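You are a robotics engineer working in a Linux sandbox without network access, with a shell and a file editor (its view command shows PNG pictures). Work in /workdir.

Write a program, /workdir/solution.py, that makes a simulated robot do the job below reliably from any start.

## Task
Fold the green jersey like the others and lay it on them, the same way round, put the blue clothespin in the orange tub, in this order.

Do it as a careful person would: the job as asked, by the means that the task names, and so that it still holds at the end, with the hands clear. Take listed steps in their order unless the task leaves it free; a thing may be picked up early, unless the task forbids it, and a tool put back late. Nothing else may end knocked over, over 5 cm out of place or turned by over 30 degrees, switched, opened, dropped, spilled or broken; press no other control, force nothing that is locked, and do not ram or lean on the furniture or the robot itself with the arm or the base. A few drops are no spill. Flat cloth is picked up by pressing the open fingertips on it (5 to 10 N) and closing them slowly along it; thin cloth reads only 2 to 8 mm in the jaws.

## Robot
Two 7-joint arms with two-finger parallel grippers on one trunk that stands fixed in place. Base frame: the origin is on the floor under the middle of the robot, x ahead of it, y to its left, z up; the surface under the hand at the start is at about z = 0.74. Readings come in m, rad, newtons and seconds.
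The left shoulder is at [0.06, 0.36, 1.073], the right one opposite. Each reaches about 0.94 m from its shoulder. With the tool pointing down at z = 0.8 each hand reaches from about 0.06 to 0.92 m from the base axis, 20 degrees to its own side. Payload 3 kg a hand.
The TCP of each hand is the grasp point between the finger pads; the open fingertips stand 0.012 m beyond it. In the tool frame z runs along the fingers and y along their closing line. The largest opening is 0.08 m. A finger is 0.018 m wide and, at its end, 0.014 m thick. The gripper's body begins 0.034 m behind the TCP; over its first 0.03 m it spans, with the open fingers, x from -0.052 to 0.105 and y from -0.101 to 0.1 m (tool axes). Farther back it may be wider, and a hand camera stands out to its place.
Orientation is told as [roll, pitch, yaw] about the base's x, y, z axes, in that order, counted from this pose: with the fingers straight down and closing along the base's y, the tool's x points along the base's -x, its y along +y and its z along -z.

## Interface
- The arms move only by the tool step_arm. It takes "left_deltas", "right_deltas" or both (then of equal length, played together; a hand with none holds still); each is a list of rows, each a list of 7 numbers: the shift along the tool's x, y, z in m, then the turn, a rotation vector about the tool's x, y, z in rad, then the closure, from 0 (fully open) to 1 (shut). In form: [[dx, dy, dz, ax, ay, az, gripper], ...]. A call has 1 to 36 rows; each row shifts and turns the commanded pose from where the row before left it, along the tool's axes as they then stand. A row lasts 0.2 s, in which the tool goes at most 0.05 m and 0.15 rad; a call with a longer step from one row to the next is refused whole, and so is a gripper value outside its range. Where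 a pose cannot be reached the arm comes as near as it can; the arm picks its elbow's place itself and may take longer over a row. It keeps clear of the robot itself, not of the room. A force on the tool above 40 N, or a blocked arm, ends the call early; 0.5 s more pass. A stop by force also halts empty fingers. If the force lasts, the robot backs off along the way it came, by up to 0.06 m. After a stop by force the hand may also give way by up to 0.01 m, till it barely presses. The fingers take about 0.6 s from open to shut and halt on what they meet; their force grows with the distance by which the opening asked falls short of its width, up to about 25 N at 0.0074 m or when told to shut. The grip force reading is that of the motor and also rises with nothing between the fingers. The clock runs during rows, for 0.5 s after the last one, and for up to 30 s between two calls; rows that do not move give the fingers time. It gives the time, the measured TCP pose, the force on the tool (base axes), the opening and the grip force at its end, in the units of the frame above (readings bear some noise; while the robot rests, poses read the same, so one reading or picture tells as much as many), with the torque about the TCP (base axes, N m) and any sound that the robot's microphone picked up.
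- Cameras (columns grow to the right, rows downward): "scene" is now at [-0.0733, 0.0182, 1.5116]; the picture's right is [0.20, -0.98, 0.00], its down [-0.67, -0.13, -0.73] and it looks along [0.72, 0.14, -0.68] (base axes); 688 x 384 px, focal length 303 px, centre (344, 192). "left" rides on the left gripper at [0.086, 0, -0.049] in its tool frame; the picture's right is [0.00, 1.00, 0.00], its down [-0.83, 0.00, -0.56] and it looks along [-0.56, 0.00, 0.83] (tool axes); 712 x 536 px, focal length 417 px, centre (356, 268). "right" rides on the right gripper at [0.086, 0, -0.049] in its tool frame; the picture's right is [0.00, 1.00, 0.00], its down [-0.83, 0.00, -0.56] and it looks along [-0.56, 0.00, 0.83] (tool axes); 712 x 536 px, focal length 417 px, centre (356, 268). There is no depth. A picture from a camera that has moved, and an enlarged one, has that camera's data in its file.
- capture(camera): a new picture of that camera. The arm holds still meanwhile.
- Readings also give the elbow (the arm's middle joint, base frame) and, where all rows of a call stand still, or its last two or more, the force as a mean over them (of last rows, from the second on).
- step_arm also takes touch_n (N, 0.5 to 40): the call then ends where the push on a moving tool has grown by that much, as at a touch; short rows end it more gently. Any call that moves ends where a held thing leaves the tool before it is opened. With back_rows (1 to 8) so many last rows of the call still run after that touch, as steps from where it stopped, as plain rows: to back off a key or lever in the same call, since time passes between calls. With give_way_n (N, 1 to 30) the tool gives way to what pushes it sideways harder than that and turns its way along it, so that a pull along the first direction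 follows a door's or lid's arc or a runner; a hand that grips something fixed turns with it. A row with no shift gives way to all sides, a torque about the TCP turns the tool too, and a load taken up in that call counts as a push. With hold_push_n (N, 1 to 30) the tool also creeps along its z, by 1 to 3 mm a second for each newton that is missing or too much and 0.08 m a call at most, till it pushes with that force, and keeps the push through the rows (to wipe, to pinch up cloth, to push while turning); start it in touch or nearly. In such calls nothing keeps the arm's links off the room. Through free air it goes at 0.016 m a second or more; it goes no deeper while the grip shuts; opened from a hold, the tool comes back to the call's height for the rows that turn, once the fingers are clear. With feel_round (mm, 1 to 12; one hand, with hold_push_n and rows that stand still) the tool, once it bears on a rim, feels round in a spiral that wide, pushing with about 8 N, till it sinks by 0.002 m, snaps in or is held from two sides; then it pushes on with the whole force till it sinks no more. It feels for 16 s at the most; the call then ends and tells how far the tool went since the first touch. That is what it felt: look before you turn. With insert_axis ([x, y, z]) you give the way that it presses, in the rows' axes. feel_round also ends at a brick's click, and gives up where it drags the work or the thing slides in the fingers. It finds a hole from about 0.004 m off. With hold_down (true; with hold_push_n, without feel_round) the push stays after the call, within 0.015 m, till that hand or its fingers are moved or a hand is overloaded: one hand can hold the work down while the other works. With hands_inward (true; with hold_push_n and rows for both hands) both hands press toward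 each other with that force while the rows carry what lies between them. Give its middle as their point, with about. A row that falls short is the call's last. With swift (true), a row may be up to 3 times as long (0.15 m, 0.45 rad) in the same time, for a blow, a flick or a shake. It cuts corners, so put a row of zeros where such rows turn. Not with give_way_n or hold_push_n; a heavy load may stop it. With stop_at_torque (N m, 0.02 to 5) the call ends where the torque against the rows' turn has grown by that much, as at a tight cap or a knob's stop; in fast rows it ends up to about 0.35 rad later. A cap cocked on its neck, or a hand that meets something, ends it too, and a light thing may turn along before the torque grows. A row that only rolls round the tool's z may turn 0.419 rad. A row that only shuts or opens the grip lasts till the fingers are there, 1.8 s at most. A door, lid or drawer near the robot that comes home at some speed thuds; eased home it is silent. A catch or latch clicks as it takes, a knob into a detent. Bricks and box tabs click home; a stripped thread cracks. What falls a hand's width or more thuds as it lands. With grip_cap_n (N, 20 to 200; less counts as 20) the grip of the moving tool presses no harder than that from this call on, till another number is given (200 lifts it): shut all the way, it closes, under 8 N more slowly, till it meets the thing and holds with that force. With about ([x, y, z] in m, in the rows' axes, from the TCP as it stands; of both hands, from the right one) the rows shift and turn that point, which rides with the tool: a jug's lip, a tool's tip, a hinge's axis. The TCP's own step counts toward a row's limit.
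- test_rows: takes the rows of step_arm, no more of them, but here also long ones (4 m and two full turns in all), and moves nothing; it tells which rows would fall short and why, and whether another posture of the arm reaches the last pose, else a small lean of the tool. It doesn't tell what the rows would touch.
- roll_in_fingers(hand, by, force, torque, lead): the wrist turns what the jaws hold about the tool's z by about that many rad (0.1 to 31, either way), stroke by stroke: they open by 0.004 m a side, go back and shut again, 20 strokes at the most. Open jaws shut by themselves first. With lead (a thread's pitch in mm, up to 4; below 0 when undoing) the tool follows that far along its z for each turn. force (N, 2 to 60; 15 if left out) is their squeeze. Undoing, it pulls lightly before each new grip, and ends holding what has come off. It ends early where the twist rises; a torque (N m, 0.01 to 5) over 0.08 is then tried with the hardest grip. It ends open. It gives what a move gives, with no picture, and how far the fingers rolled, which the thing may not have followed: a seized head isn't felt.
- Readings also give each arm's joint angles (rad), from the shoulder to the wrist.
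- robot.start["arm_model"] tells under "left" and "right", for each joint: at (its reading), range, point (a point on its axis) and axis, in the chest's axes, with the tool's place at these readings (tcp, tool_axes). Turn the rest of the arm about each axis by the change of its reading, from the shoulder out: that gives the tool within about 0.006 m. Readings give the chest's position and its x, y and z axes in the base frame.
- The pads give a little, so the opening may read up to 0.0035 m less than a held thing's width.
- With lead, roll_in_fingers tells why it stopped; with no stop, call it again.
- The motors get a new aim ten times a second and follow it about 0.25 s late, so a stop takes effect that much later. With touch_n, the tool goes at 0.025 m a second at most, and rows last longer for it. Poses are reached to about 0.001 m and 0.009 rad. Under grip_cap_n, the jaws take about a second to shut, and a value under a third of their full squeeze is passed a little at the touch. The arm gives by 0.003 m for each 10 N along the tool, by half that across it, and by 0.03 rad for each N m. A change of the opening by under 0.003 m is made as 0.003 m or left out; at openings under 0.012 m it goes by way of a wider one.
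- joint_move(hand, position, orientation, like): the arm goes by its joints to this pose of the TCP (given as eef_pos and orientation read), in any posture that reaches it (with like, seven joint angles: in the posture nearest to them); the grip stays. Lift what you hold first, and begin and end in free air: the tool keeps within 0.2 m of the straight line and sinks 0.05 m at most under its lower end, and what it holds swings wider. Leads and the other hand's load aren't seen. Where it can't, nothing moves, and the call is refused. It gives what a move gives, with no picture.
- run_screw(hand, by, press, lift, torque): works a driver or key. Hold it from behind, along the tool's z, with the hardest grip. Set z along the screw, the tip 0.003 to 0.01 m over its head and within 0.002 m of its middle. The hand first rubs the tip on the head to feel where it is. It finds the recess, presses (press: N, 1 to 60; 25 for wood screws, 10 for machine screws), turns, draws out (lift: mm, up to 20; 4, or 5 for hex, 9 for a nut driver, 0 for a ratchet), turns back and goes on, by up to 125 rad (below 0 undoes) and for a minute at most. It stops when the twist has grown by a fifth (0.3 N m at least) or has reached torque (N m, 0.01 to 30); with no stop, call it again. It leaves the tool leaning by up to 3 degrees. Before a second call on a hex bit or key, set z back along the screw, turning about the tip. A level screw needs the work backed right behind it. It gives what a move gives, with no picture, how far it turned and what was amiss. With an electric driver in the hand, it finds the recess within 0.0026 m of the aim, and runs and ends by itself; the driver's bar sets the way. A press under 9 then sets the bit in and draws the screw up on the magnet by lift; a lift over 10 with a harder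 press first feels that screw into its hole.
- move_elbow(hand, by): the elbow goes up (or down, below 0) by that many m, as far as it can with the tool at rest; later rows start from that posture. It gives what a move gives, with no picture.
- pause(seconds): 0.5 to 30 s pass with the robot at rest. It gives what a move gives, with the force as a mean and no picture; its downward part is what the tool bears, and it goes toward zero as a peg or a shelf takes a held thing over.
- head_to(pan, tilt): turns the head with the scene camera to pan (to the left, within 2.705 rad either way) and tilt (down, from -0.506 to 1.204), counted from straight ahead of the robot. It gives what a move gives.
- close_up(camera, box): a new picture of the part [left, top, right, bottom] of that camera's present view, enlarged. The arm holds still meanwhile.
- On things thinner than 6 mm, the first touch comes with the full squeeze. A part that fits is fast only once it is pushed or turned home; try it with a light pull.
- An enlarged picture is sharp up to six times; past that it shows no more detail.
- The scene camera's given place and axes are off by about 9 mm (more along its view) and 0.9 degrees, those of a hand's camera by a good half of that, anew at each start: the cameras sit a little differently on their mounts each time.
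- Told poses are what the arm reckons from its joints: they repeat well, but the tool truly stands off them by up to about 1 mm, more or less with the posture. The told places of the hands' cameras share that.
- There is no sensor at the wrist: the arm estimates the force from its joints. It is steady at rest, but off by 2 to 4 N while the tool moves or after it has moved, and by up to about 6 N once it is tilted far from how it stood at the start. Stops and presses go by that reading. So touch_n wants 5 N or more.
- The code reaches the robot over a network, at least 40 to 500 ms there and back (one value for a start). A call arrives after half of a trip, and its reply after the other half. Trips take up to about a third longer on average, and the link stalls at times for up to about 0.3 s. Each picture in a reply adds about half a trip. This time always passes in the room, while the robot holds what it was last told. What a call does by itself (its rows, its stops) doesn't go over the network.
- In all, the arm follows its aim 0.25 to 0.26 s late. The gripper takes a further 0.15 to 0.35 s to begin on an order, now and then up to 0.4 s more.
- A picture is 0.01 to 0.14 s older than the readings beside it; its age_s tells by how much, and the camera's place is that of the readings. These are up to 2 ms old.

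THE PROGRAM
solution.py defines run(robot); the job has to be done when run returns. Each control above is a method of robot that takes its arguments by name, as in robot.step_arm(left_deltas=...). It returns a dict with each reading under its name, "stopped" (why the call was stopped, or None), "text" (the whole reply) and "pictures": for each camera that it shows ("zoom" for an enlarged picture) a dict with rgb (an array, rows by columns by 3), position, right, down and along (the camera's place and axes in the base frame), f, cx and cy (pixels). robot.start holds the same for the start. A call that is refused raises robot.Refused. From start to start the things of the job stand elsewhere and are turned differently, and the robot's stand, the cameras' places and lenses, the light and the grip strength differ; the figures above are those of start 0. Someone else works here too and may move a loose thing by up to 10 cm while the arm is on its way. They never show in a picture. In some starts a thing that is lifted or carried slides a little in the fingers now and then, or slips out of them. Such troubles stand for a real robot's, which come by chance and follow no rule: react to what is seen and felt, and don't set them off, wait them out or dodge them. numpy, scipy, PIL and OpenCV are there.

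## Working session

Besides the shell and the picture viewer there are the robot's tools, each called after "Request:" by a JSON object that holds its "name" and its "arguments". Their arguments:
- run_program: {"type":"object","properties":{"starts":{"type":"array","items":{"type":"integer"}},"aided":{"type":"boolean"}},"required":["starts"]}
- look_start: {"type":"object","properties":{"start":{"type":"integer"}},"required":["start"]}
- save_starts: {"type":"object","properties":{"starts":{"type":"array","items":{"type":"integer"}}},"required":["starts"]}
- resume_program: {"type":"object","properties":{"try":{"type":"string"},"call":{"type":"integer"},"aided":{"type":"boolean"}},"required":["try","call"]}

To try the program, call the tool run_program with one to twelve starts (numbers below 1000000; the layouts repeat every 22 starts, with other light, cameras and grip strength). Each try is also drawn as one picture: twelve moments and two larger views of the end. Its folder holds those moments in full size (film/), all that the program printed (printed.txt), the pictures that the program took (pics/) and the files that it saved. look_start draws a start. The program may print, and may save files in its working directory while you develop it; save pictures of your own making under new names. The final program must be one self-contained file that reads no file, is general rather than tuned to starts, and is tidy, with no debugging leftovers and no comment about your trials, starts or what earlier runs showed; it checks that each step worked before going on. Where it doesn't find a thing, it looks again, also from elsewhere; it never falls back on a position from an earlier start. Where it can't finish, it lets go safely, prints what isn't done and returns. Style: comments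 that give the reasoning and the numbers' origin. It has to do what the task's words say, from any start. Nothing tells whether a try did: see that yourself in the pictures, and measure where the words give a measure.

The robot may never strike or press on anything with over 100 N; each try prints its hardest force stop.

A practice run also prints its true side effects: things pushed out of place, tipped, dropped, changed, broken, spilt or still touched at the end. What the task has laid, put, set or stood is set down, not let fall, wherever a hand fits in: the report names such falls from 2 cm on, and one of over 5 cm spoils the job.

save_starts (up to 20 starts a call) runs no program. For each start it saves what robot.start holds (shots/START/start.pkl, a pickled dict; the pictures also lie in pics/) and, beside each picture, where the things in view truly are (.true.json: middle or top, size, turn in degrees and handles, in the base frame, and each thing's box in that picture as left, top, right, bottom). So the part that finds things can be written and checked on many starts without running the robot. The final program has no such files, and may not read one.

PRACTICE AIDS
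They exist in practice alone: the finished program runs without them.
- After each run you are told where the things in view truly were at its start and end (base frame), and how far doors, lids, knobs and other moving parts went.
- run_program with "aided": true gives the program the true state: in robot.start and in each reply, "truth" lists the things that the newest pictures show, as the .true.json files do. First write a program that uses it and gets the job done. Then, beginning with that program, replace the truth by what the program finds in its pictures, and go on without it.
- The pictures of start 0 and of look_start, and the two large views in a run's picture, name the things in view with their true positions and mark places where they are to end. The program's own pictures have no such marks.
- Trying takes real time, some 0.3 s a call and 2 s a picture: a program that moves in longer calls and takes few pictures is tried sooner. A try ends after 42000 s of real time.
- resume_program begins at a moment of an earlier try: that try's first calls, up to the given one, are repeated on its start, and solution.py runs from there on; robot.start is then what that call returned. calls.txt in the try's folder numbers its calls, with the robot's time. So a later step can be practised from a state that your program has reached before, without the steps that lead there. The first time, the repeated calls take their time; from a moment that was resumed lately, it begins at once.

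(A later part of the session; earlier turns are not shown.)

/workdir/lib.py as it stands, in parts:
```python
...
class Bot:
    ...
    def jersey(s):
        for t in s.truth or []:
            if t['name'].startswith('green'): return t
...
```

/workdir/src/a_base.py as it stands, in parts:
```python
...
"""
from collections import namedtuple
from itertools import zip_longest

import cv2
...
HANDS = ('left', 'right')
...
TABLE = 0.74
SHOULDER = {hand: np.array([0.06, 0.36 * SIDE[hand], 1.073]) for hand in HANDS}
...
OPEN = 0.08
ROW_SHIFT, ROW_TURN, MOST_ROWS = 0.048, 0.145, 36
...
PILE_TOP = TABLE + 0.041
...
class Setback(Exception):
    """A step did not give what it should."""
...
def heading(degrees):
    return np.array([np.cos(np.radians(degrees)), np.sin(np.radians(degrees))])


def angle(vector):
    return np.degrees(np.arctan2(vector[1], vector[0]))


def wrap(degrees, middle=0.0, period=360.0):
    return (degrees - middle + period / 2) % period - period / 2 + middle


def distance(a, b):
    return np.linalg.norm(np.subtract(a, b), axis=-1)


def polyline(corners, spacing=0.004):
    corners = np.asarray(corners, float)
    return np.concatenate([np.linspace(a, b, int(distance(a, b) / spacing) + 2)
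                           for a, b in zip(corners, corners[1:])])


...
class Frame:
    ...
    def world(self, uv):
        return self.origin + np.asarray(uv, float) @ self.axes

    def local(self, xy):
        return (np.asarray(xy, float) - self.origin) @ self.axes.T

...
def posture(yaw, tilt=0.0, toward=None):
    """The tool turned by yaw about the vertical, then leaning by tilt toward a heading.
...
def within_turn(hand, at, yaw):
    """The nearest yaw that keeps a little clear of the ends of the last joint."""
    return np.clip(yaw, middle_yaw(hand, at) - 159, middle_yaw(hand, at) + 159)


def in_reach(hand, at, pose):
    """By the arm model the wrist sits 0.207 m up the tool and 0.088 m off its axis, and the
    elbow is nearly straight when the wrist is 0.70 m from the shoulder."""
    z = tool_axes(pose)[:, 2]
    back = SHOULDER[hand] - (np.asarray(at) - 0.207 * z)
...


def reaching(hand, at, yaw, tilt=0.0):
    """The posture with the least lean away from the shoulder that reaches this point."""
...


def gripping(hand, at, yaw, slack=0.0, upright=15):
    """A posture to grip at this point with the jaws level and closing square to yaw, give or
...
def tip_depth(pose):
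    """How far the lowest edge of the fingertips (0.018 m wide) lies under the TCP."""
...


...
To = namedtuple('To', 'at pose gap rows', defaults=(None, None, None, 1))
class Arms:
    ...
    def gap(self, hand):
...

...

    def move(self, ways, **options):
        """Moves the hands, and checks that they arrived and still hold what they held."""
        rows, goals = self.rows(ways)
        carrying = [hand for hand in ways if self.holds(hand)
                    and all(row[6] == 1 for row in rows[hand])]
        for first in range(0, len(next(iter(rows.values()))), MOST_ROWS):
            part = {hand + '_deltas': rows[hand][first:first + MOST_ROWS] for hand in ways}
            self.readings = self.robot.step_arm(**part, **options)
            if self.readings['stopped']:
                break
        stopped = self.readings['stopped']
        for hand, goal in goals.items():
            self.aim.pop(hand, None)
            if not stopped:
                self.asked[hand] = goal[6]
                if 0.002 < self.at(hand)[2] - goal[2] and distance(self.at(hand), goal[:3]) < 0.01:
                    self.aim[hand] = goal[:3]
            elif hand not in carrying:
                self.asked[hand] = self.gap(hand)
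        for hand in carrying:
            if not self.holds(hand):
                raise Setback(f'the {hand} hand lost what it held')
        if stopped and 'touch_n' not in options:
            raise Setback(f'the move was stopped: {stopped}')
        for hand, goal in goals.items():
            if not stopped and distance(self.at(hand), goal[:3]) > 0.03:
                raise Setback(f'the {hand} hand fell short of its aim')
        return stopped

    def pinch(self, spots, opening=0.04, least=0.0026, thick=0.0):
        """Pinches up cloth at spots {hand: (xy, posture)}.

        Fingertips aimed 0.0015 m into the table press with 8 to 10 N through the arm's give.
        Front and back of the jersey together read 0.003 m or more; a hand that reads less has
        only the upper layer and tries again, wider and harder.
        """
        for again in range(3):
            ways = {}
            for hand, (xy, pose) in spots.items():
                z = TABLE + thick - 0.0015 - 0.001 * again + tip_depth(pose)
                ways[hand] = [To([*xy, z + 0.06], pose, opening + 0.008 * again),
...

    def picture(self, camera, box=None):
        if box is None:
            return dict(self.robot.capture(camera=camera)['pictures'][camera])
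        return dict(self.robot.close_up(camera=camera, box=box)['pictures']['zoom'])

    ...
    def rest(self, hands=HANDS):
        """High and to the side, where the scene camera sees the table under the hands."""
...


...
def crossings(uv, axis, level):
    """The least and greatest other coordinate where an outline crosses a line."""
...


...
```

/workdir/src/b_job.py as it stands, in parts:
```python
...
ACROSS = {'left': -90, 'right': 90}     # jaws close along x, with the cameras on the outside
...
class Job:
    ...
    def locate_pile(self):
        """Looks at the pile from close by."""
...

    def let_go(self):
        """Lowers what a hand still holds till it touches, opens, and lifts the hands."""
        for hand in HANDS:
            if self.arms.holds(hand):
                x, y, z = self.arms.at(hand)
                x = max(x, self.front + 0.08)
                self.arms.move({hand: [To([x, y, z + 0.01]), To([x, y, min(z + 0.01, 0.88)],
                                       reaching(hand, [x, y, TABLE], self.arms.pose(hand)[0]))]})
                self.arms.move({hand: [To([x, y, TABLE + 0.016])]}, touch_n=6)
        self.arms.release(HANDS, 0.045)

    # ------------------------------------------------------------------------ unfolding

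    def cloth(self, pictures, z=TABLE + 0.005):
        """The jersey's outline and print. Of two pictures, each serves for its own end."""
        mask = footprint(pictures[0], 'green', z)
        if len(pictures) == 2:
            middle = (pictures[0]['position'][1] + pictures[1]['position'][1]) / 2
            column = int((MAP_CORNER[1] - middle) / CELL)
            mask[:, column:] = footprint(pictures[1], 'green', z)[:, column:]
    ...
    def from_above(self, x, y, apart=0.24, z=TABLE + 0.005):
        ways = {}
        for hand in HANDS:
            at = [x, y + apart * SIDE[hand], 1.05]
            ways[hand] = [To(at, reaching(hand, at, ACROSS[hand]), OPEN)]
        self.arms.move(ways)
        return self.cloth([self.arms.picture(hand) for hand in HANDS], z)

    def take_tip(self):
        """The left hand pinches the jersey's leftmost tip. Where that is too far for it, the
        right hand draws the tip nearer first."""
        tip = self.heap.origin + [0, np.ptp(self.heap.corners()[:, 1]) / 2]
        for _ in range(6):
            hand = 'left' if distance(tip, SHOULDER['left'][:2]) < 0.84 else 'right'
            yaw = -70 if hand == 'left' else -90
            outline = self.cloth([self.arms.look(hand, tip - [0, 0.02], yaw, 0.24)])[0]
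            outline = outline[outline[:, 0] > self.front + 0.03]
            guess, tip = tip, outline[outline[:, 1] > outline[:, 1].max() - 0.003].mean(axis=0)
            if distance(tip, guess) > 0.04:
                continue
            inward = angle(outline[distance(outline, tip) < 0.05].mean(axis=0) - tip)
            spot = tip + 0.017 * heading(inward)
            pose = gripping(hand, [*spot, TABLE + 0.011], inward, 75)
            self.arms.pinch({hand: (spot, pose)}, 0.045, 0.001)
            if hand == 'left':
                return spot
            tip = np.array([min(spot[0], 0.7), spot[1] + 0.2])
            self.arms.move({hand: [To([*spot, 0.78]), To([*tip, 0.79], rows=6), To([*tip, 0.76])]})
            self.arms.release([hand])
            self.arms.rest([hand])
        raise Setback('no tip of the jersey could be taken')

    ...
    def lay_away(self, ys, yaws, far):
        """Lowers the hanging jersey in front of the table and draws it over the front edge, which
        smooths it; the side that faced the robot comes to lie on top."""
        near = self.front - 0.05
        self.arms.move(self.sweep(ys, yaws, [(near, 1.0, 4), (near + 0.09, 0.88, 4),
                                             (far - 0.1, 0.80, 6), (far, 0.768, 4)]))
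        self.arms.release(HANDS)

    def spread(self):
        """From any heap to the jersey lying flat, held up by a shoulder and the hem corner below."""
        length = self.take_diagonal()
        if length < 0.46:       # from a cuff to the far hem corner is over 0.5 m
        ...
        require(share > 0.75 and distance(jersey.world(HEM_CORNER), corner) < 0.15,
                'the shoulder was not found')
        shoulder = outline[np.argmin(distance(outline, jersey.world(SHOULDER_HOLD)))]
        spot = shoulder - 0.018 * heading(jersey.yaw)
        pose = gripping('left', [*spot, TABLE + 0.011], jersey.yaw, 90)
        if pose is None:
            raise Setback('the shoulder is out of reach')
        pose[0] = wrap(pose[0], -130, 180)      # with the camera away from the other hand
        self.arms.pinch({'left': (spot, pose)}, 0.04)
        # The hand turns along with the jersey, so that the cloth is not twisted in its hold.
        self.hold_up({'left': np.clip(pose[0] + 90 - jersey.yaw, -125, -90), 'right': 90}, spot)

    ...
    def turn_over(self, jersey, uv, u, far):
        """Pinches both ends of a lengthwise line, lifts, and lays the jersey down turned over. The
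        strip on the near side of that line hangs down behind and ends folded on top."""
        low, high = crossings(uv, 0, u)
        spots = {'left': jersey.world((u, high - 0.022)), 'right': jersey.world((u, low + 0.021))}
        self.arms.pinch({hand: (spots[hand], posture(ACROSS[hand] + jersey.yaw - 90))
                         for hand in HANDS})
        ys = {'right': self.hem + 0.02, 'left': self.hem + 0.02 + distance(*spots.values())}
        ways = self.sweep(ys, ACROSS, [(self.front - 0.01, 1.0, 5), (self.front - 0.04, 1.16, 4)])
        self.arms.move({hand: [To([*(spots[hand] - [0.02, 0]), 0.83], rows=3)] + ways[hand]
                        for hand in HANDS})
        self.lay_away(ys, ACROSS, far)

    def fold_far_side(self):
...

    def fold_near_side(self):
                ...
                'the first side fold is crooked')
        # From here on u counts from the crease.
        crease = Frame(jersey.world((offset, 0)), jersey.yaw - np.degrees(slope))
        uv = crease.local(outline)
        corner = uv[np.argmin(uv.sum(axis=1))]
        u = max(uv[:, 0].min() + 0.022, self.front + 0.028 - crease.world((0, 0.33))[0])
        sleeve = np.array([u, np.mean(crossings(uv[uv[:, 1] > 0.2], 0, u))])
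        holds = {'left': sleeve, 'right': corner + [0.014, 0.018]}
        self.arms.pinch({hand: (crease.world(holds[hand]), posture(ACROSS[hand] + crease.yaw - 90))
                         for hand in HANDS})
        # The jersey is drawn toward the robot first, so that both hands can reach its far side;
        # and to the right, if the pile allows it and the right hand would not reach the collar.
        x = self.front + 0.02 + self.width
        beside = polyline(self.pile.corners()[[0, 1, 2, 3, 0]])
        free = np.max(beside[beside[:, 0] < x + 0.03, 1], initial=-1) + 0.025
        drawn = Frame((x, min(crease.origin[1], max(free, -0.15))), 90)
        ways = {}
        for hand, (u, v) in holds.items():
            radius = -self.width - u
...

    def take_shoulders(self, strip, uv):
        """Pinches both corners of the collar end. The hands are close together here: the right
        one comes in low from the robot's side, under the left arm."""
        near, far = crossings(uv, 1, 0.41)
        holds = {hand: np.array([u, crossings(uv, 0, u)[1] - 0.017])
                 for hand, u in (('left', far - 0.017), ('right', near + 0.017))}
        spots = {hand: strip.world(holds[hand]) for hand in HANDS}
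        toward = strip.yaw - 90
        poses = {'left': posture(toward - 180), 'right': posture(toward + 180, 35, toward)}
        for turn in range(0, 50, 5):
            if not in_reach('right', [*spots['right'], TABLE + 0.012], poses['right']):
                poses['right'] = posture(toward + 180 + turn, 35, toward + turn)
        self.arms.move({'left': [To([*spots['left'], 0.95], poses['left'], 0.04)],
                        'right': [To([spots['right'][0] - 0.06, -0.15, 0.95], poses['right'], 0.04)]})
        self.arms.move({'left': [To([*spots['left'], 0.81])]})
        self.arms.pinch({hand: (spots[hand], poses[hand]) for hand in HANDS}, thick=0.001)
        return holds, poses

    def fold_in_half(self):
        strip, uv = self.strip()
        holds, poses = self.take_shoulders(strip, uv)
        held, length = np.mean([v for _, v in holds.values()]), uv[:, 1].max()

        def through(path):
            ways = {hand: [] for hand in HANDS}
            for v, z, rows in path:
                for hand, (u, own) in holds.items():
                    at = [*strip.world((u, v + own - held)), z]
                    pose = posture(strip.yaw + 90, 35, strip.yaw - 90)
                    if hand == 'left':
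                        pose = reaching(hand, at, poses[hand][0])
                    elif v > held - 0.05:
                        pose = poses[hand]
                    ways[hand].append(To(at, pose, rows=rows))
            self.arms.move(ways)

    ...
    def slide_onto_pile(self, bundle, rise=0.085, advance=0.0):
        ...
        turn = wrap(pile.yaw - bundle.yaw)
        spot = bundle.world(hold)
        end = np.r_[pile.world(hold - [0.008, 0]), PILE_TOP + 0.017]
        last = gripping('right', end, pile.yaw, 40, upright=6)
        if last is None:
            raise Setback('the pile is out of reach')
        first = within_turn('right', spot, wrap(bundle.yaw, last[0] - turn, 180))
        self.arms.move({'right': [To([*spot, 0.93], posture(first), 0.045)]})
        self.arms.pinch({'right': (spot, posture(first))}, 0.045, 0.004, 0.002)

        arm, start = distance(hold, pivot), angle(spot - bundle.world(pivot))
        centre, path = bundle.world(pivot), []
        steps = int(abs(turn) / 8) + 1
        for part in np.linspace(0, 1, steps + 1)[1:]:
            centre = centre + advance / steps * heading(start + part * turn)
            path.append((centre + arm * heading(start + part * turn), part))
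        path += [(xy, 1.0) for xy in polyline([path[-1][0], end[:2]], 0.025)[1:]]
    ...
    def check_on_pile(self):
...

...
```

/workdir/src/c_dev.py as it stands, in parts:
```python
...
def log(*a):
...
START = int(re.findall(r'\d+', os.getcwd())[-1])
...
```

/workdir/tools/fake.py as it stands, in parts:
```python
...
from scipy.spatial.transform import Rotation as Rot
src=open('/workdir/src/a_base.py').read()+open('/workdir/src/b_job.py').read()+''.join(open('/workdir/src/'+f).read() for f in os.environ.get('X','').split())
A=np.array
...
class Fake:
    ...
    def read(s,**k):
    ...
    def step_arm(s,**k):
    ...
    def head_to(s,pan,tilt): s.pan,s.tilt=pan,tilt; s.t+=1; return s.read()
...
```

```bash
cd /workdir; python3 - <<'E'
s=open('src/a_base.py').read()
old=s[s.index('    def move(self, ways'):s.index('    def picture(self, camera')]
new='''    def move(self, ways, **options):
        """Moves the hands, and checks that they arrived and still hold what they held."""
        rows, goals = self.rows(ways)
        carrying = [hand for hand in ways if self.holds(hand)
                    and all(row[6] == 1 for row in rows[hand])]
        for first in range(0, len(next(iter(rows.values()))), MOST_ROWS):
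            part = {hand + '_deltas': rows[hand][first:first + MOST_ROWS] for hand in ways}
            self.readings = self.robot.step_arm(**part, **options)
            stopped, short = self.readings['stopped'], 'out of reach' in self.readings['text']
            if stopped or short:
                break
        for hand, goal in goals.items():
            self.aim.pop(hand, None)
            if not (stopped or short):
                self.asked[hand] = goal[6]
                if 0.002 < self.at(hand)[2] - goal[2] and distance(self.at(hand), goal[:3]) < 0.01:
                    self.aim[hand] = goal[:3]
            elif hand not in carrying:
                self.asked[hand] = self.gap(hand) if self.gap(hand) > 0.02 else goal[6]
        require(not stopped or 'touch_n' in options, f'a move was stopped: {stopped}')
        for hand, goal in goals.items():
            require(hand not in carrying or self.holds(hand), f'the {hand} hand lost what it held')
            require(stopped or distance(self.at(hand), goal[:3]) < 0.03,
                    f'the {hand} hand fell short of its aim')
        return stopped

    def pinch(self, spots, middle, opening=0.04, least=0.0026, thick=0.0, above=0.06):
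        """Pinches up cloth at spots {hand: (xy, posture)}; gives the places of the holds.

        Fingertips aimed 0.0015 m into the table press with 8 to 10 N through the arm's give.
        Front and back of the jersey together read 0.003 m or more; a hand that reads less has
        only the upper layer and tries again, wider, harder and nearer to the cloth's middle.
        """
        holds = {}
        for again in range(4):
            ways = {}
            for hand, (xy, pose) in spots.items():
                xy = holds[hand] = xy + 0.005 * again * heading(angle(middle - xy))
                z = TABLE + thick - 0.0015 - 0.0008 * again + tip_depth(pose)
                ways[hand] = [To([*xy, z + above], pose, opening + 0.008 * again),
                              To([*xy, z + 0.012], rows=2), To([*xy, z], rows=2), To(gap=0, rows=3)]
            self.move(ways)
            spots = {hand: spot for hand, spot in spots.items()
                     if not self.holds(hand) or self.gap(hand) < least}
            if not spots:
                return holds
            self.release(spots, above=above)
        raise Setback('the cloth could not be pinched up')

    def release(self, hands, opening=0.03, onward=(0, 0), above=0.06):
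        """Opens and lifts the hands. Going onward first, the rear finger wipes flat the tab of
        cloth that stood between the jaws."""
        self.move({hand: [To(gap=opening)]
                   + [To(self.at(hand) + [*onward, 0.002], rows=2)] * any(onward)
                   + [To(self.at(hand) + [*onward, above], rows=2)] for hand in hands})

'''
s=s.replace(old,new).replace('from collections import namedtuple\n','from collections import namedtuple\nfrom contextlib import suppress\n')
open('src/a_base.py','w').write(s)

s=open('src/b_job.py').read()
def rep(a,b):
    global s
    assert s.count(a)==1,(s.count(a),a); s=s.replace(a,b)
rep(s[s.index('    def let_go(self)'):s.index('    # ------------------------------------------------------------------------ unfolding')],
'''    def let_go(self):
        """Lowers what the hands still hold till it touches, opens them, and lifts them."""
        high, low = {}, {}
        for hand in filter(self.arms.holds, HANDS):
            x, y, z = self.arms.at(hand)
            x = max(x, self.front + 0.05)
            pose = reaching(hand, [x, y, TABLE], self.arms.pose(hand)[0])
            high[hand] = [To([x, y, z + 0.01]), To([x, y, min(z + 0.01, 0.86)], pose)]
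            low[hand] = [To([x, y, TABLE + 0.016])]
        if high:
            with suppress(Setback, self.robot.Refused):
                self.arms.move(high)
                self.arms.move(low, touch_n=6)
        for hand in HANDS:
            with suppress(Setback, self.robot.Refused):
                self.arms.release([hand], 0.045)

''')
rep('''        for _ in range(6):
            hand = 'left' if distance(tip, SHOULDER['left'][:2]) < 0.84 else 'right'
''','''        hand = None
        for _ in range(6):
            last, hand = hand, 'left' if distance(tip, SHOULDER['left'][:2]) < 0.84 else 'right'
            if last not in (None, hand):
                self.arms.rest([last])
''')
rep('''            self.arms.pinch({hand: (spot, pose)}, 0.045, 0.001)
''','''            self.arms.pinch({hand: (spot, pose)}, spot + heading(inward), 0.045, 0.001)
''')
rep('''            self.arms.release([hand])
            self.arms.rest([hand])
''','''            self.arms.release([hand])
''')
rep("self.arms.pinch({'left': (spot, pose)}, 0.04)","self.arms.pinch({'left': (spot, pose)}, jersey.origin)")
rep('''        self.arms.pinch({hand: (spots[hand], posture(ACROSS[hand] + jersey.yaw - 90))
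                         for hand in HANDS})
''','''        spots = self.arms.pinch({hand: (spots[hand], posture(ACROSS[hand] + jersey.yaw - 90))
                                 for hand in HANDS}, jersey.world((u, 0.24)))
''')
rep('''        self.arms.pinch({hand: (crease.world(holds[hand]), posture(ACROSS[hand] + crease.yaw - 90))
                         for hand in HANDS})
''','''        spots = {hand: (crease.world(holds[hand]), posture(ACROSS[hand] + crease.yaw - 90))
                 for hand in HANDS}
        spots = self.arms.pinch(spots, crease.world((0, 0.3)))
        holds = {hand: crease.local(spots[hand]) for hand in HANDS}
''')
rep('''        self.arms.move(ways)
        self.arms.release(HANDS)

    def strip''','''        self.arms.move(ways)
        self.arms.release(HANDS, onward=(0.035, 0))

    def strip''')
rep(s[s.index('    def take_shoulders'):s.index('    def fold_in_half')],
'''    def take_shoulders(self, strip, uv):
        """Pinches both corners of the collar end. The hands are close together here: the right
        one comes in low from the robot's side and always stays under the left arm."""
        near, far = crossings(uv, 1, 0.41)
        spots = {hand: strip.world((u, crossings(uv, 0, u)[1] - 0.018))
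                 for hand, u in (('left', far - 0.019), ('right', near + 0.019))}
        for toward in strip.yaw - 90 + np.arange(15, 50, 5):
            poses = {'left': posture(strip.yaw - 270), 'right': posture(toward + 180, 38, toward)}
            if in_reach('right', [*spots['right'], TABLE + 0.012], poses['right']):
                break
        x, y = spots['right']
        self.arms.move({'left': [To([*spots['left'], 0.98], poses['left'], 0.04)],
                        'right': [To([x - 0.06, -0.15, 0.93], poses['right'], 0.04)]})
        self.arms.move({'right': [To([x - 0.03, y - 0.15, 0.80]), To([x, y, 0.782])]})
        spots = self.arms.pinch({hand: (spots[hand], poses[hand]) for hand in HANDS},
                                strip.world((0, 0.3)), thick=0.001, above=0.025)
        return {hand: strip.local(spots[hand]) for hand in HANDS}, poses

''')
rep("pose = posture(strip.yaw + 90, 35, strip.yaw - 90)","pose = posture(strip.yaw + 105, 38, strip.yaw - 75)")
rep('''        self.arms.release(HANDS)
        x, y = strip.world((0, hem + length / 4))
        self.arms.move({'right': [To([self.arms.at('right')[0] - 0.03, y - 0.3, 0.98])],
                        'left': [To([self.arms.at('left')[0] + 0.01, y, 0.93])]})
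''','''        self.arms.release(HANDS, onward=-0.03 * heading(strip.yaw))
        x, y = strip.world((0, hem + length / 4))
        self.arms.move({'right': [To([self.arms.at('right')[0] - 0.03, y - 0.3, 0.95])],
                        'left': [To([self.arms.at('left')[0] + 0.01, y, 0.96])]})
''')
rep("self.arms.pinch({'right': (spot, posture(first))}, 0.045, 0.004, 0.002)","self.arms.pinch({'right': (spot, posture(first))}, bundle.origin, 0.045, 0.004, 0.002)")
open('src/b_job.py','w').write(s)
E
cat > src/e_var.py <<'E'

# ---- variants
_require = require
def require(ok, msg):
    if 'fold' in msg and not ok: log('SOFT', msg)
    else: _require(ok, msg)
if 'log' not in globals(): log = print
#     kind, rise, lean / depth
VAR = {3: ('side', 0.10, 0), 19: ('side', 0.13, 0), 9: ('side', 0.16, 0), 0: ('side', 0.20, 0), 7: ('side', 0.13, 25), 8: ('side', 0.16, 0),
       17: ('side', 0.085, 0), 2: ('side', 0.12, 0), 18: ('hang', 'side', 0.016), 4: ('hang', 'side', 0.028), 16: ('hang', 'crease', 0.016), 6: ('hang', 'crease', 0.028)}.get(START % 22, ('side', 0.13, 0))
def snap(self, left=True):
    xy = self.arms.at('right')[:2] + [0, 0.05]
    self.robot.head_to(pan=float(np.arctan2(xy[1], xy[0] + 0.07)), tilt=0.68)
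    self.arms.picture('scene', [224, 122, 464, 262])
def side_view(self):
    at = np.array([0.44, max(-0.12, self.pile.origin[1] + 0.42), 0.90])
    way = angle(self.pile.world((-0.1, 0)) - at[:2])
    self.arms.move({'left': [To([0.5, 0.25, 1.0], posture(way, 30), OPEN), To(at, posture(way, 30))]})
def shots(self):
    snap(self); self.arms.picture('left')
def slide(self, bundle, rise, back):
    self.arms.rest(['left']); self.locate_pile()
    pile, hold = self.pile, np.array([bundle.size[0] / 2 - 0.016, 0.0])
    for _ in range(4):
        pivot = -hold * np.sum(bundle.size ** 2) / 12 / np.sum(hold ** 2)
        way = pile.local(pile.origin + pile.world(pivot) - bundle.world(pivot))
        hold[1] = np.clip(hold[0] * way[1] / way[0], -0.08, 0.08)
    turn = wrap(pile.yaw - bundle.yaw); spot = bundle.world(hold)
    log('   hold', hold, 'turn', turn)
    end = np.r_[pile.world(hold - [0.004, 0]), PILE_TOP + 0.02]
    last = gripping('right', end, pile.yaw, 40, upright=6)
    first = within_turn('right', spot, wrap(bundle.yaw, last[0] - turn, 180))
    self.arms.move({'right': [To([*spot, 0.93], posture(first), 0.045)]})
    self.arms.pinch({'right': (spot, posture(first))}, bundle.origin, 0.045, 0.004, 0.002)
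    arm, start = distance(hold, pivot), angle(spot - bundle.world(pivot))
    centre, path = bundle.world(pivot), []
    steps = int(abs(turn) / 8) + 1
    advance = np.clip(distance(pile.origin, bundle.origin) - 0.36, 0, 0.08)
    for part in np.linspace(0, 1, steps + 1)[1:]:
        centre = centre + advance / steps * heading(start + part * turn)
        path.append((centre + arm * heading(start + part * turn), part))
    path += [(xy, 1.0) for xy in polyline([path[-1][0], end[:2]], 0.02)[1:]]
    ways, ins = [To([*spot, TABLE + 0.022], rows=2)], [-1]
    for xy, part in path:
        inside = pile.local(xy)[0] + pile.size[0] / 2
        z = np.interp(inside, [-0.13, -0.03, 0.05, 0.17, 0.185], [TABLE + 0.024, TABLE + rise, TABLE + rise, end[2] + 0.012, end[2]])
        near = np.clip(1 - distance(xy, end[:2]) / 0.3, 0, 1) ** 0.3
        pose = np.r_[within_turn('right', xy, first + part * (last[0] - first)), near * last[1:]]
        pose[1:] += back * np.clip((z - TABLE - 0.024) / 0.03, 0, 1) * heading(pile.yaw + 90)
        if not in_reach('right', [*xy, z], pose): pose = reaching('right', [*xy, z], pose[0])
        ways.append(To([*xy, z], pose)); ins.append(inside if part == 1 else -1)
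    cuts = sorted({0, len(ways)} | {next(i for i, v in enumerate(ins) if v > d) + 1 for d in (-0.035, 0.04, 0.11)})
    for a, b in zip(cuts, cuts[1:]):
        self.arms.move({'right': ways[a:b]})
        if a == 0: side_view(self)
        shots(self)
    self.arms.release(['right'], 0.04, 0.025 * pile.axes[0])
def hang(self, bundle, edge, depth):
    self.arms.rest(['left']); self.locate_pile(); pile = self.pile
    k, out = (0, np.array([1.0, 0])) if edge == 'side' else (1, np.array([0, -1.0]))
    W = bundle.size[k]; hold = out * (W / 2 - depth)
    spot = bundle.world(hold); turn = wrap(pile.yaw - bundle.yaw)
    last = pile.yaw + (90 if k else 0); first = last - turn
    log('   hold', hold, 'turn', turn, first, last)
    self.arms.move({'right': [To([*spot, 0.93], reaching('right', [*spot, 0.75], first), 0.045)]})
    self.arms.pinch({'right': (spot, reaching('right', [*spot, 0.75], first))}, bundle.origin, 2 * depth + 0.013, 0.004, 0.002)
    L = W - depth
    def to(xy, z, yaw, rows): return To([*xy, z], reaching('right', [*xy, z], yaw), rows=rows)
    top = PILE_TOP + L + 0.035
    self.arms.move({'right': [to(bundle.world(hold - out * 0.01), 0.80, first, 3), to(bundle.world(hold - out * 0.4 * L), 0.74 + 0.65 * L, first, 5),
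                              to(bundle.world(hold - out * 0.7 * L), top, first, 5), to(pile.world(hold - out * (L - 0.01)), top, last, 16), To(rows=2)]})
    side_view(self); shots(self)
    self.arms.move({'right': [to(pile.world(hold - out * (L - 0.01)), PILE_TOP + L + 0.012, last, 2), to(pile.world(hold - out * 0.55 * L), PILE_TOP + 0.012 + 0.68 * L, last, 5)]})
    shots(self)
    self.arms.move({'right': [to(pile.world(hold - out * 0.03), PILE_TOP + 0.05, last, 6), to(pile.world(hold - out * 0.004), PILE_TOP + 0.02, last, 3)]})
    shots(self)
    self.arms.release(['right'], 0.04 + depth / 2, 0.025 * (out @ pile.axes))
def _fold(self):
    self.width = self.pile.size[0] + 0.004
    log('PLAN', VAR, 'hem', self.hem, 'front', self.front, 'ends', np.array(self.ends), 'pile', self.pile)
    try:
        self.spread(); self.fold_far_side(); self.fold_near_side()
        bundle = self.fold_in_half()
        (slide if VAR[0] == 'side' else hang)(self, bundle, *VAR[1:])
        laid = self.check_on_pile(); shots(self)
        log('LAID', self.pile.local(laid.origin), wrap(laid.yaw - self.pile.yaw), laid.size, self.pile.size)
        log('PILE', [(k[7:11], t['centre'], t['yaw']) for k, t in getattr(self.robot, 'truth', {}).items() if 'folded' in k])
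    except Setback:
        self.let_go()
    self.arms.rest()
    self.heap = None
Job.fold_and_lay = _fold
E
sed -n 1,200p tools/fake.py | cut -c1-200
```

```text
"""Stand-in robot: perfect kinematics, flat pictures; the jersey's shape is set per stage. usage: fake.py layout..."""
import sys,glob,json,pickle,os,traceback; sys.path.insert(0,'/workdir')
import lib, numpy as np, cv2
from scipy.spatial.transform import Rotation as Rot
src=open('/workdir/src/a_base.py').read()+open('/workdir/src/b_job.py').read()+''.join(open('/workdir/src/'+f).read() for f in os.environ.get('X','').split())
A=np.array
def layout(n,G):
    T={}
    for f in glob.glob(f'/workdir/shots/{n}/pics/*.true.json')+glob.glob(f'/workdir/shots/{n}/*.true.json'):
        t=json.load(open(f)); t=t if isinstance(t,list) else t.get('things',t)
        for x in t: T[x['name']]=x
    st=pickle.load(open(f'/workdir/shots/{n}/start.pkl','rb'))
    known={3:(.754,-.469,16),8:(.75,-.65,19),10:(.785,-.642,28),11:(.84,-.36,-16),12:(.80,-.632,-2),13:(.843,-.747,-30),14:(.788,-.604,-8),20:(.793,-.696,-14)}
    P=[v for k,v in T.items() if 'folded red' in k]
    if P: pile=(*P[0]['centre'][:2],P[0]['yaw']+90)
    elif n in known: pile=known[n]
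    else:
        p=G['find_pile'](st['pictures']['scene']); 
        if p is None:
            o=G['outlines'](G['footprint'](st['pictures']['scene'],'red',0.775))[0]; r=G['rectangle'](o); pile=(*r.origin,G['wrap'](r.yaw,0,90))
        else: pile=(*p.origin,p.yaw)
    return st,T,pile
class Fake:
    class Refused(Exception): pass
    def __init__(s,n,G):
        s.G=G; st,T,pile=layout(n,G); F=G['Frame']; s.start=st
        s.J=A(T['green soccer jersey']['centre'][:2]); s.front=s.J[0]-0.227
        s.pile=F(pile[:2],pile[2],A([.205,.23])); s.tub=F(T['orange tub']['centre'][:2],T['orange tub']['yaw'],A([.1,.125])); s.pin=F(T['blue clothespin']['centre'][:2],T['blue clothespin']['yaw'],A([
        s.p={h:A(st[h+'_eef_pos']) for h in('left','right')}; s.R={h:lib.rmat(st[h+'_orientation']) for h in s.p}; s.g={h:0.08 for h in s.p}
        s.kin={h:lib.Kin(st['arm_model'][h]) for h in s.p}; s.q={h:A(st[h+'_joint angles']) for h in s.p}
        s.pan,s.tilt=st['head pan, tilt']; s.held={}; s.t=0; s.hang=False; s.notes=[]; s.green=[s.J+[[-.05,.137],[-.12,0],[-.1,-.11],[.1,-.1],[.11,.04]]]; s.gz=0.75; s.white=[]
    def read(s,**k):
        r={'stopped':None,'text':'','t':s.t}
        for h in s.p:
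            r[h+'_eef_pos']=s.p[h].tolist(); r[h+'_orientation']=Rot.from_matrix(s.R[h]@lib.R0).as_euler('xyz').tolist(); r[h+'_finger_gap']=s.g[h]; r[h+'_force']=[0,0,0]
        r.update(k); return r
    def who(s): return '/'.join([f.name for f in traceback.extract_stack() if f.filename=='<string>' and f.name not in('move','run','<lambda>')][-2:])
    def step_arm(s,**k):
        n=0; bad={}
        hs=[h for h in s.p if h+'_deltas' in k]; assert len({len(k[h+'_deltas']) for h in hs})==1
        n=len(k[hs[0]+'_deltas']); assert 1<=n<=36
        for i in range(n):
            for h in hs:
                r=A(k[h+'_deltas'][i]); assert np.isfinite(r).all() and np.linalg.norm(r[:3])<=0.05 and np.linalg.norm(r[3:6])<=0.15 and 0<=r[6]<=1,r
                d=s.R[h]@r[:3]; s.p[h]=s.p[h]+d; turn=s.R[h]@lib.rv2m(r[3:6])@s.R[h].T; s.R[h]=Rot.from_matrix(turn@s.R[h]).as_matrix()
                if h in s.held:
                    o=s.held[h]; new=s.p[h][:2]+(turn@np.r_[o.origin+d[:2]-s.p[h][:2],0])[:2]; o.__init__(new,o.yaw+np.degrees(lib.m2rv(turn)[2]),o.size)
                g=0.08*(1-r[6])
                if g<0.001:
                    if s.g[h]>0.02:
                        for o in(s.pin,s.tub):
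                            if o.clearance(s.p[h][:2])<0.004 and s.p[h][2]<0.8: s.held[h]=o; break
                    g=0.015 if s.held.get(h) is s.pin else 0.004
                else: s.held.pop(h,None)
                s.g[h]=g
                if not os.environ.get('NOIK'):
                    s.q[h],e,er,_=s.kin[h].ik(s.p[h],s.R[h],s.q[h],14)
                    if e>0.008 or er>0.05: s.q[h],e,er,_=s.kin[h].ik(s.p[h],s.R[h],s.q[h],40)
                    if (e>0.008 or er>0.05) and e+er/5>bad.get(h,(0,))[0]: bad[h]=(float(round(e+er/5,3)),float(round(e,3)),float(round(er,2)),s.p[h].round(3).tolist(),s.q[h].round(1).tolist(),np.flat
            dd=np.linalg.norm(s.p['left']-s.p['right'])
            if dd<0.16: bad['near']=round(min(dd,bad.get('near',1)),3)
        if os.environ.get("Q"): s.notes.append(s.who()+str({h:(s.p[h].round(2).tolist(),np.degrees(Rot.from_matrix(s.R[h]@lib.R0).as_euler("xyz")).round().tolist(),s.q[h].round(1).tolist()) for h in h
        if bad: s.notes.append(f'{s.who()} {bad}')
        s.t+=0.2*n+0.9; s.by[s.stage]=s.by.get(s.stage,0)+0.2*n+0.9
        return s.read()
    def head_to(s,pan,tilt): s.pan,s.tilt=pan,tilt; s.t+=1; return s.read()
    def cam(s,c):
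        if c=='scene':
            R=Rot.from_euler('ZY',[s.pan,s.tilt]).as_matrix(); return dict(position=A([-0.0733,0.0182,1.5116]),right=-R[:,1],down=-R[:,2],along=R[:,0],f=303.,cx=344.,cy=192.),(384,688)
        R=s.R[c]; return dict(position=s.p[c]+R@[0.086,0,-0.049],right=R@[0,1,0],down=R@[-0.826,0,-0.5636],along=R@[-0.5636,0,0.826],f=417.,cx=356.,cy=268.),(536,712)
    def draw(s,pic,shape):
        im=np.full((*shape,3),(150,150,160),np.uint8)
        def poly(P,z,col):
            P=A(P); P=np.c_[P,np.full(len(P),z)] if P.shape[1]==2 else P
            P=s.G['polyline']([*P,P[0]],0.02); P=P[(P-pic['position'])@pic['along']>0.02]
            if len(P)>2: cv2.fillPoly(im,[np.int32(np.clip(lib.project(pic,P),-5000,5000)*16)],col,shift=4)
        y=s.J[1]; poly([[s.front,y-.64],[s.front+.74,y-.64],[s.front+.74,y+.62],[s.front,y+.62]],0.74,(205,190,160))
        for z in(.745,.755,.765,.776): poly(s.pile.corners(),z,(190,60,60))
        poly(s.pile.world([[-.012,-.115],[.012,-.115],[.02,-.02],[-.02,-.02]]),.776,(240,240,240))
        for z in(.745,.76,.78): poly(s.tub.corners(),z,(220,110,30))
        poly(s.tub.world([[.015,-.038],[.031,-.038],[.031,.038],[.015,.038]]),.756,(220,190,30))
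        for z in(.745,.756): poly(s.pin.corners(),z,(30,80,180))
        if s.hang:
            p=s.p['left']; 
            for d in([.04,0,0],[0,.04,0]): poly([p,p+d-A([0,0,.3]),p-[0,0,.55],p-d-A([0,0,.3])],0,(40,140,90))
        else:
            for g in s.green: poly(g,s.gz,(40,140,90))
            for g in s.white: poly(g,s.gz,(240,240,240))
        pic['rgb']=np.uint8(np.clip(im+np.random.default_rng(0).normal(0,2,im.shape),0,255)); s.t+=0.5; return pic
    def capture(s,camera): return {'pictures':{camera:s.draw(*s.cam(camera))}}
    def close_up(s,camera,box):
        pic,shape=s.cam(camera); k=shape[1]/(box[2]-box[0]); pic['f']*=k; pic['cx']=(pic['cx']-box[0])*k; pic['cy']=(pic['cy']-box[1])*k
        assert box[0]>=0 and box[1]>=0 and box[2]<=shape[1] and box[3]<=shape[0],box
        return {'pictures':{'zoom':s.draw(pic,(int((box[3]-box[1])*k),shape[1]))}}
def go(n):
    G={'START':n}; exec(src,G); f=Fake(n,G); f.by={}; f.stage=''; F=G['Frame']; Job=G['Job']; m=G['mirrored']; jobs=[]
    half=[G[k] for k in('HEM_CORNER','ARMPIT','CUFF_LOW','CUFF_TOP','SEAM','COLLAR')]; full=A(half+[G['NECK']]+[m(p) for p in half[::-1]])
    def hook(name,before=None,after=None):
        if not hasattr(Job,name): return
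        g=getattr(Job,name)
        def w(j,*a,**k):
            if not jobs: jobs.append(j)
            old=f.stage; f.stage=name
            if before: before(j)
            r=g(j,*a,**k)
            if after: after(j)
            f.stage=old; return r
        setattr(Job,name,w)
    def setg(P,white=[],z=0.745): f.green=[P]; f.white=white; f.gz=z; f.hang=False
    rel=G['Arms'].release
    def release(a,hands,*r,**k):
        if f.stage=='take_tip' and 'left' not in hands: f.green=[f.green[0]+[0,0.2]]
        return rel(a,hands,*r,**k)
    G['Arms'].release=release
    for name in('survey','clear_table','spread','return_tub','pin_into_tub','fold_far_side','fold_in_half'): hook(name)
    hook('take_tip',after=lambda j:setattr(f,'hang',True))
    def diag(j):
        mid=np.clip(-0.04,j.hem+0.235,j.hem+0.27); fr=F((0,0),42); fr=F(A([0.46+0.4*(j.front-.51)-.025,mid-0.27])-fr.world(G['HEM_CORNER']),42); setg(fr.world(full))
    hook('take_diagonal',after=diag)
    hook('flat_jersey',before=lambda j:setg(F((max(.845,j.front+.31)-.165,j.hem),90).world(full),[F((.68,j.hem),90).world([[-.04,.15],[.04,.15],[.04,.3],[-.04,.3]])]))
    hook('fold_near_side',before=lambda j:setg(F((max(.86,j.front+.32)-.105,j.hem),90).world([[.105,0],[.105,.455],G['COLLAR'],G['NECK']]+[m(p) for p in half[::-1]])))
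    hook('strip',before=lambda j:setg(F((j.front+.02+.105,min(j.hem,-0.122)),90).world([[.105,0],[.105,.455],G['COLLAR'],G['NECK'],m(G['COLLAR']),[-.105,.455],[-.105,0]])))
    hook('hem_under_hands',before=lambda j:setg(f.green[0]+[0,max(0.1,-0.11-j.hem)]))
    hook('bundle',before=lambda j:setg(F((j.front+.125,max(min(j.hem,-.122)+.1,-.11)+.118),-90,A([.21,.235])).corners(),[F((j.front+.125,max(min(j.hem,-.122)+.1,-.11)+.118),-90).world([[-.012,-.117],[
    hook('slide_onto_pile')
    hook('check_on_pile',before=lambda j:setg(f.pile.corners(),[f.pile.world([[-.012,-.115],[.012,-.115],[.02,-.02],[-.02,-.02]])],0.793))
    home=f.tub.origin.copy(); hook('spread',before=lambda j:print('   parked tub',home,f.tub.origin.round(3),'pin',f.pin.origin.round(3)))
    try: G['run'](f)
    except Exception: traceback.print_exc()
    j=jobs[0]
    print(f'== {n} t {f.t:.0f} hem {j.hem:.3f} front {j.front:.3f} ends {np.round(j.ends,2)} pile {j.pile.origin.round(3)} {j.pile.yaw:.0f} tub off {np.linalg.norm(f.tub.origin-home):.3f} pin {f.tub.l
    if os.environ.get('T'): print({k:round(v) for k,v in f.by.items()})
    for x in f.notes: print('    ',x)
if __name__=='__main__':
    from multiprocessing import Pool
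    import io,contextlib
    def cap(n):
        b=io.StringIO()
        with contextlib.redirect_stdout(b),contextlib.redirect_stderr(b):
            try: go(n)
            except Exception: traceback.print_exc()
        return b.getvalue()
    with Pool(os.cpu_count()) as P:
        for r in P.imap(cap,[int(a) for a in sys.argv[1:]] or range(22)): print(r,end='')
```

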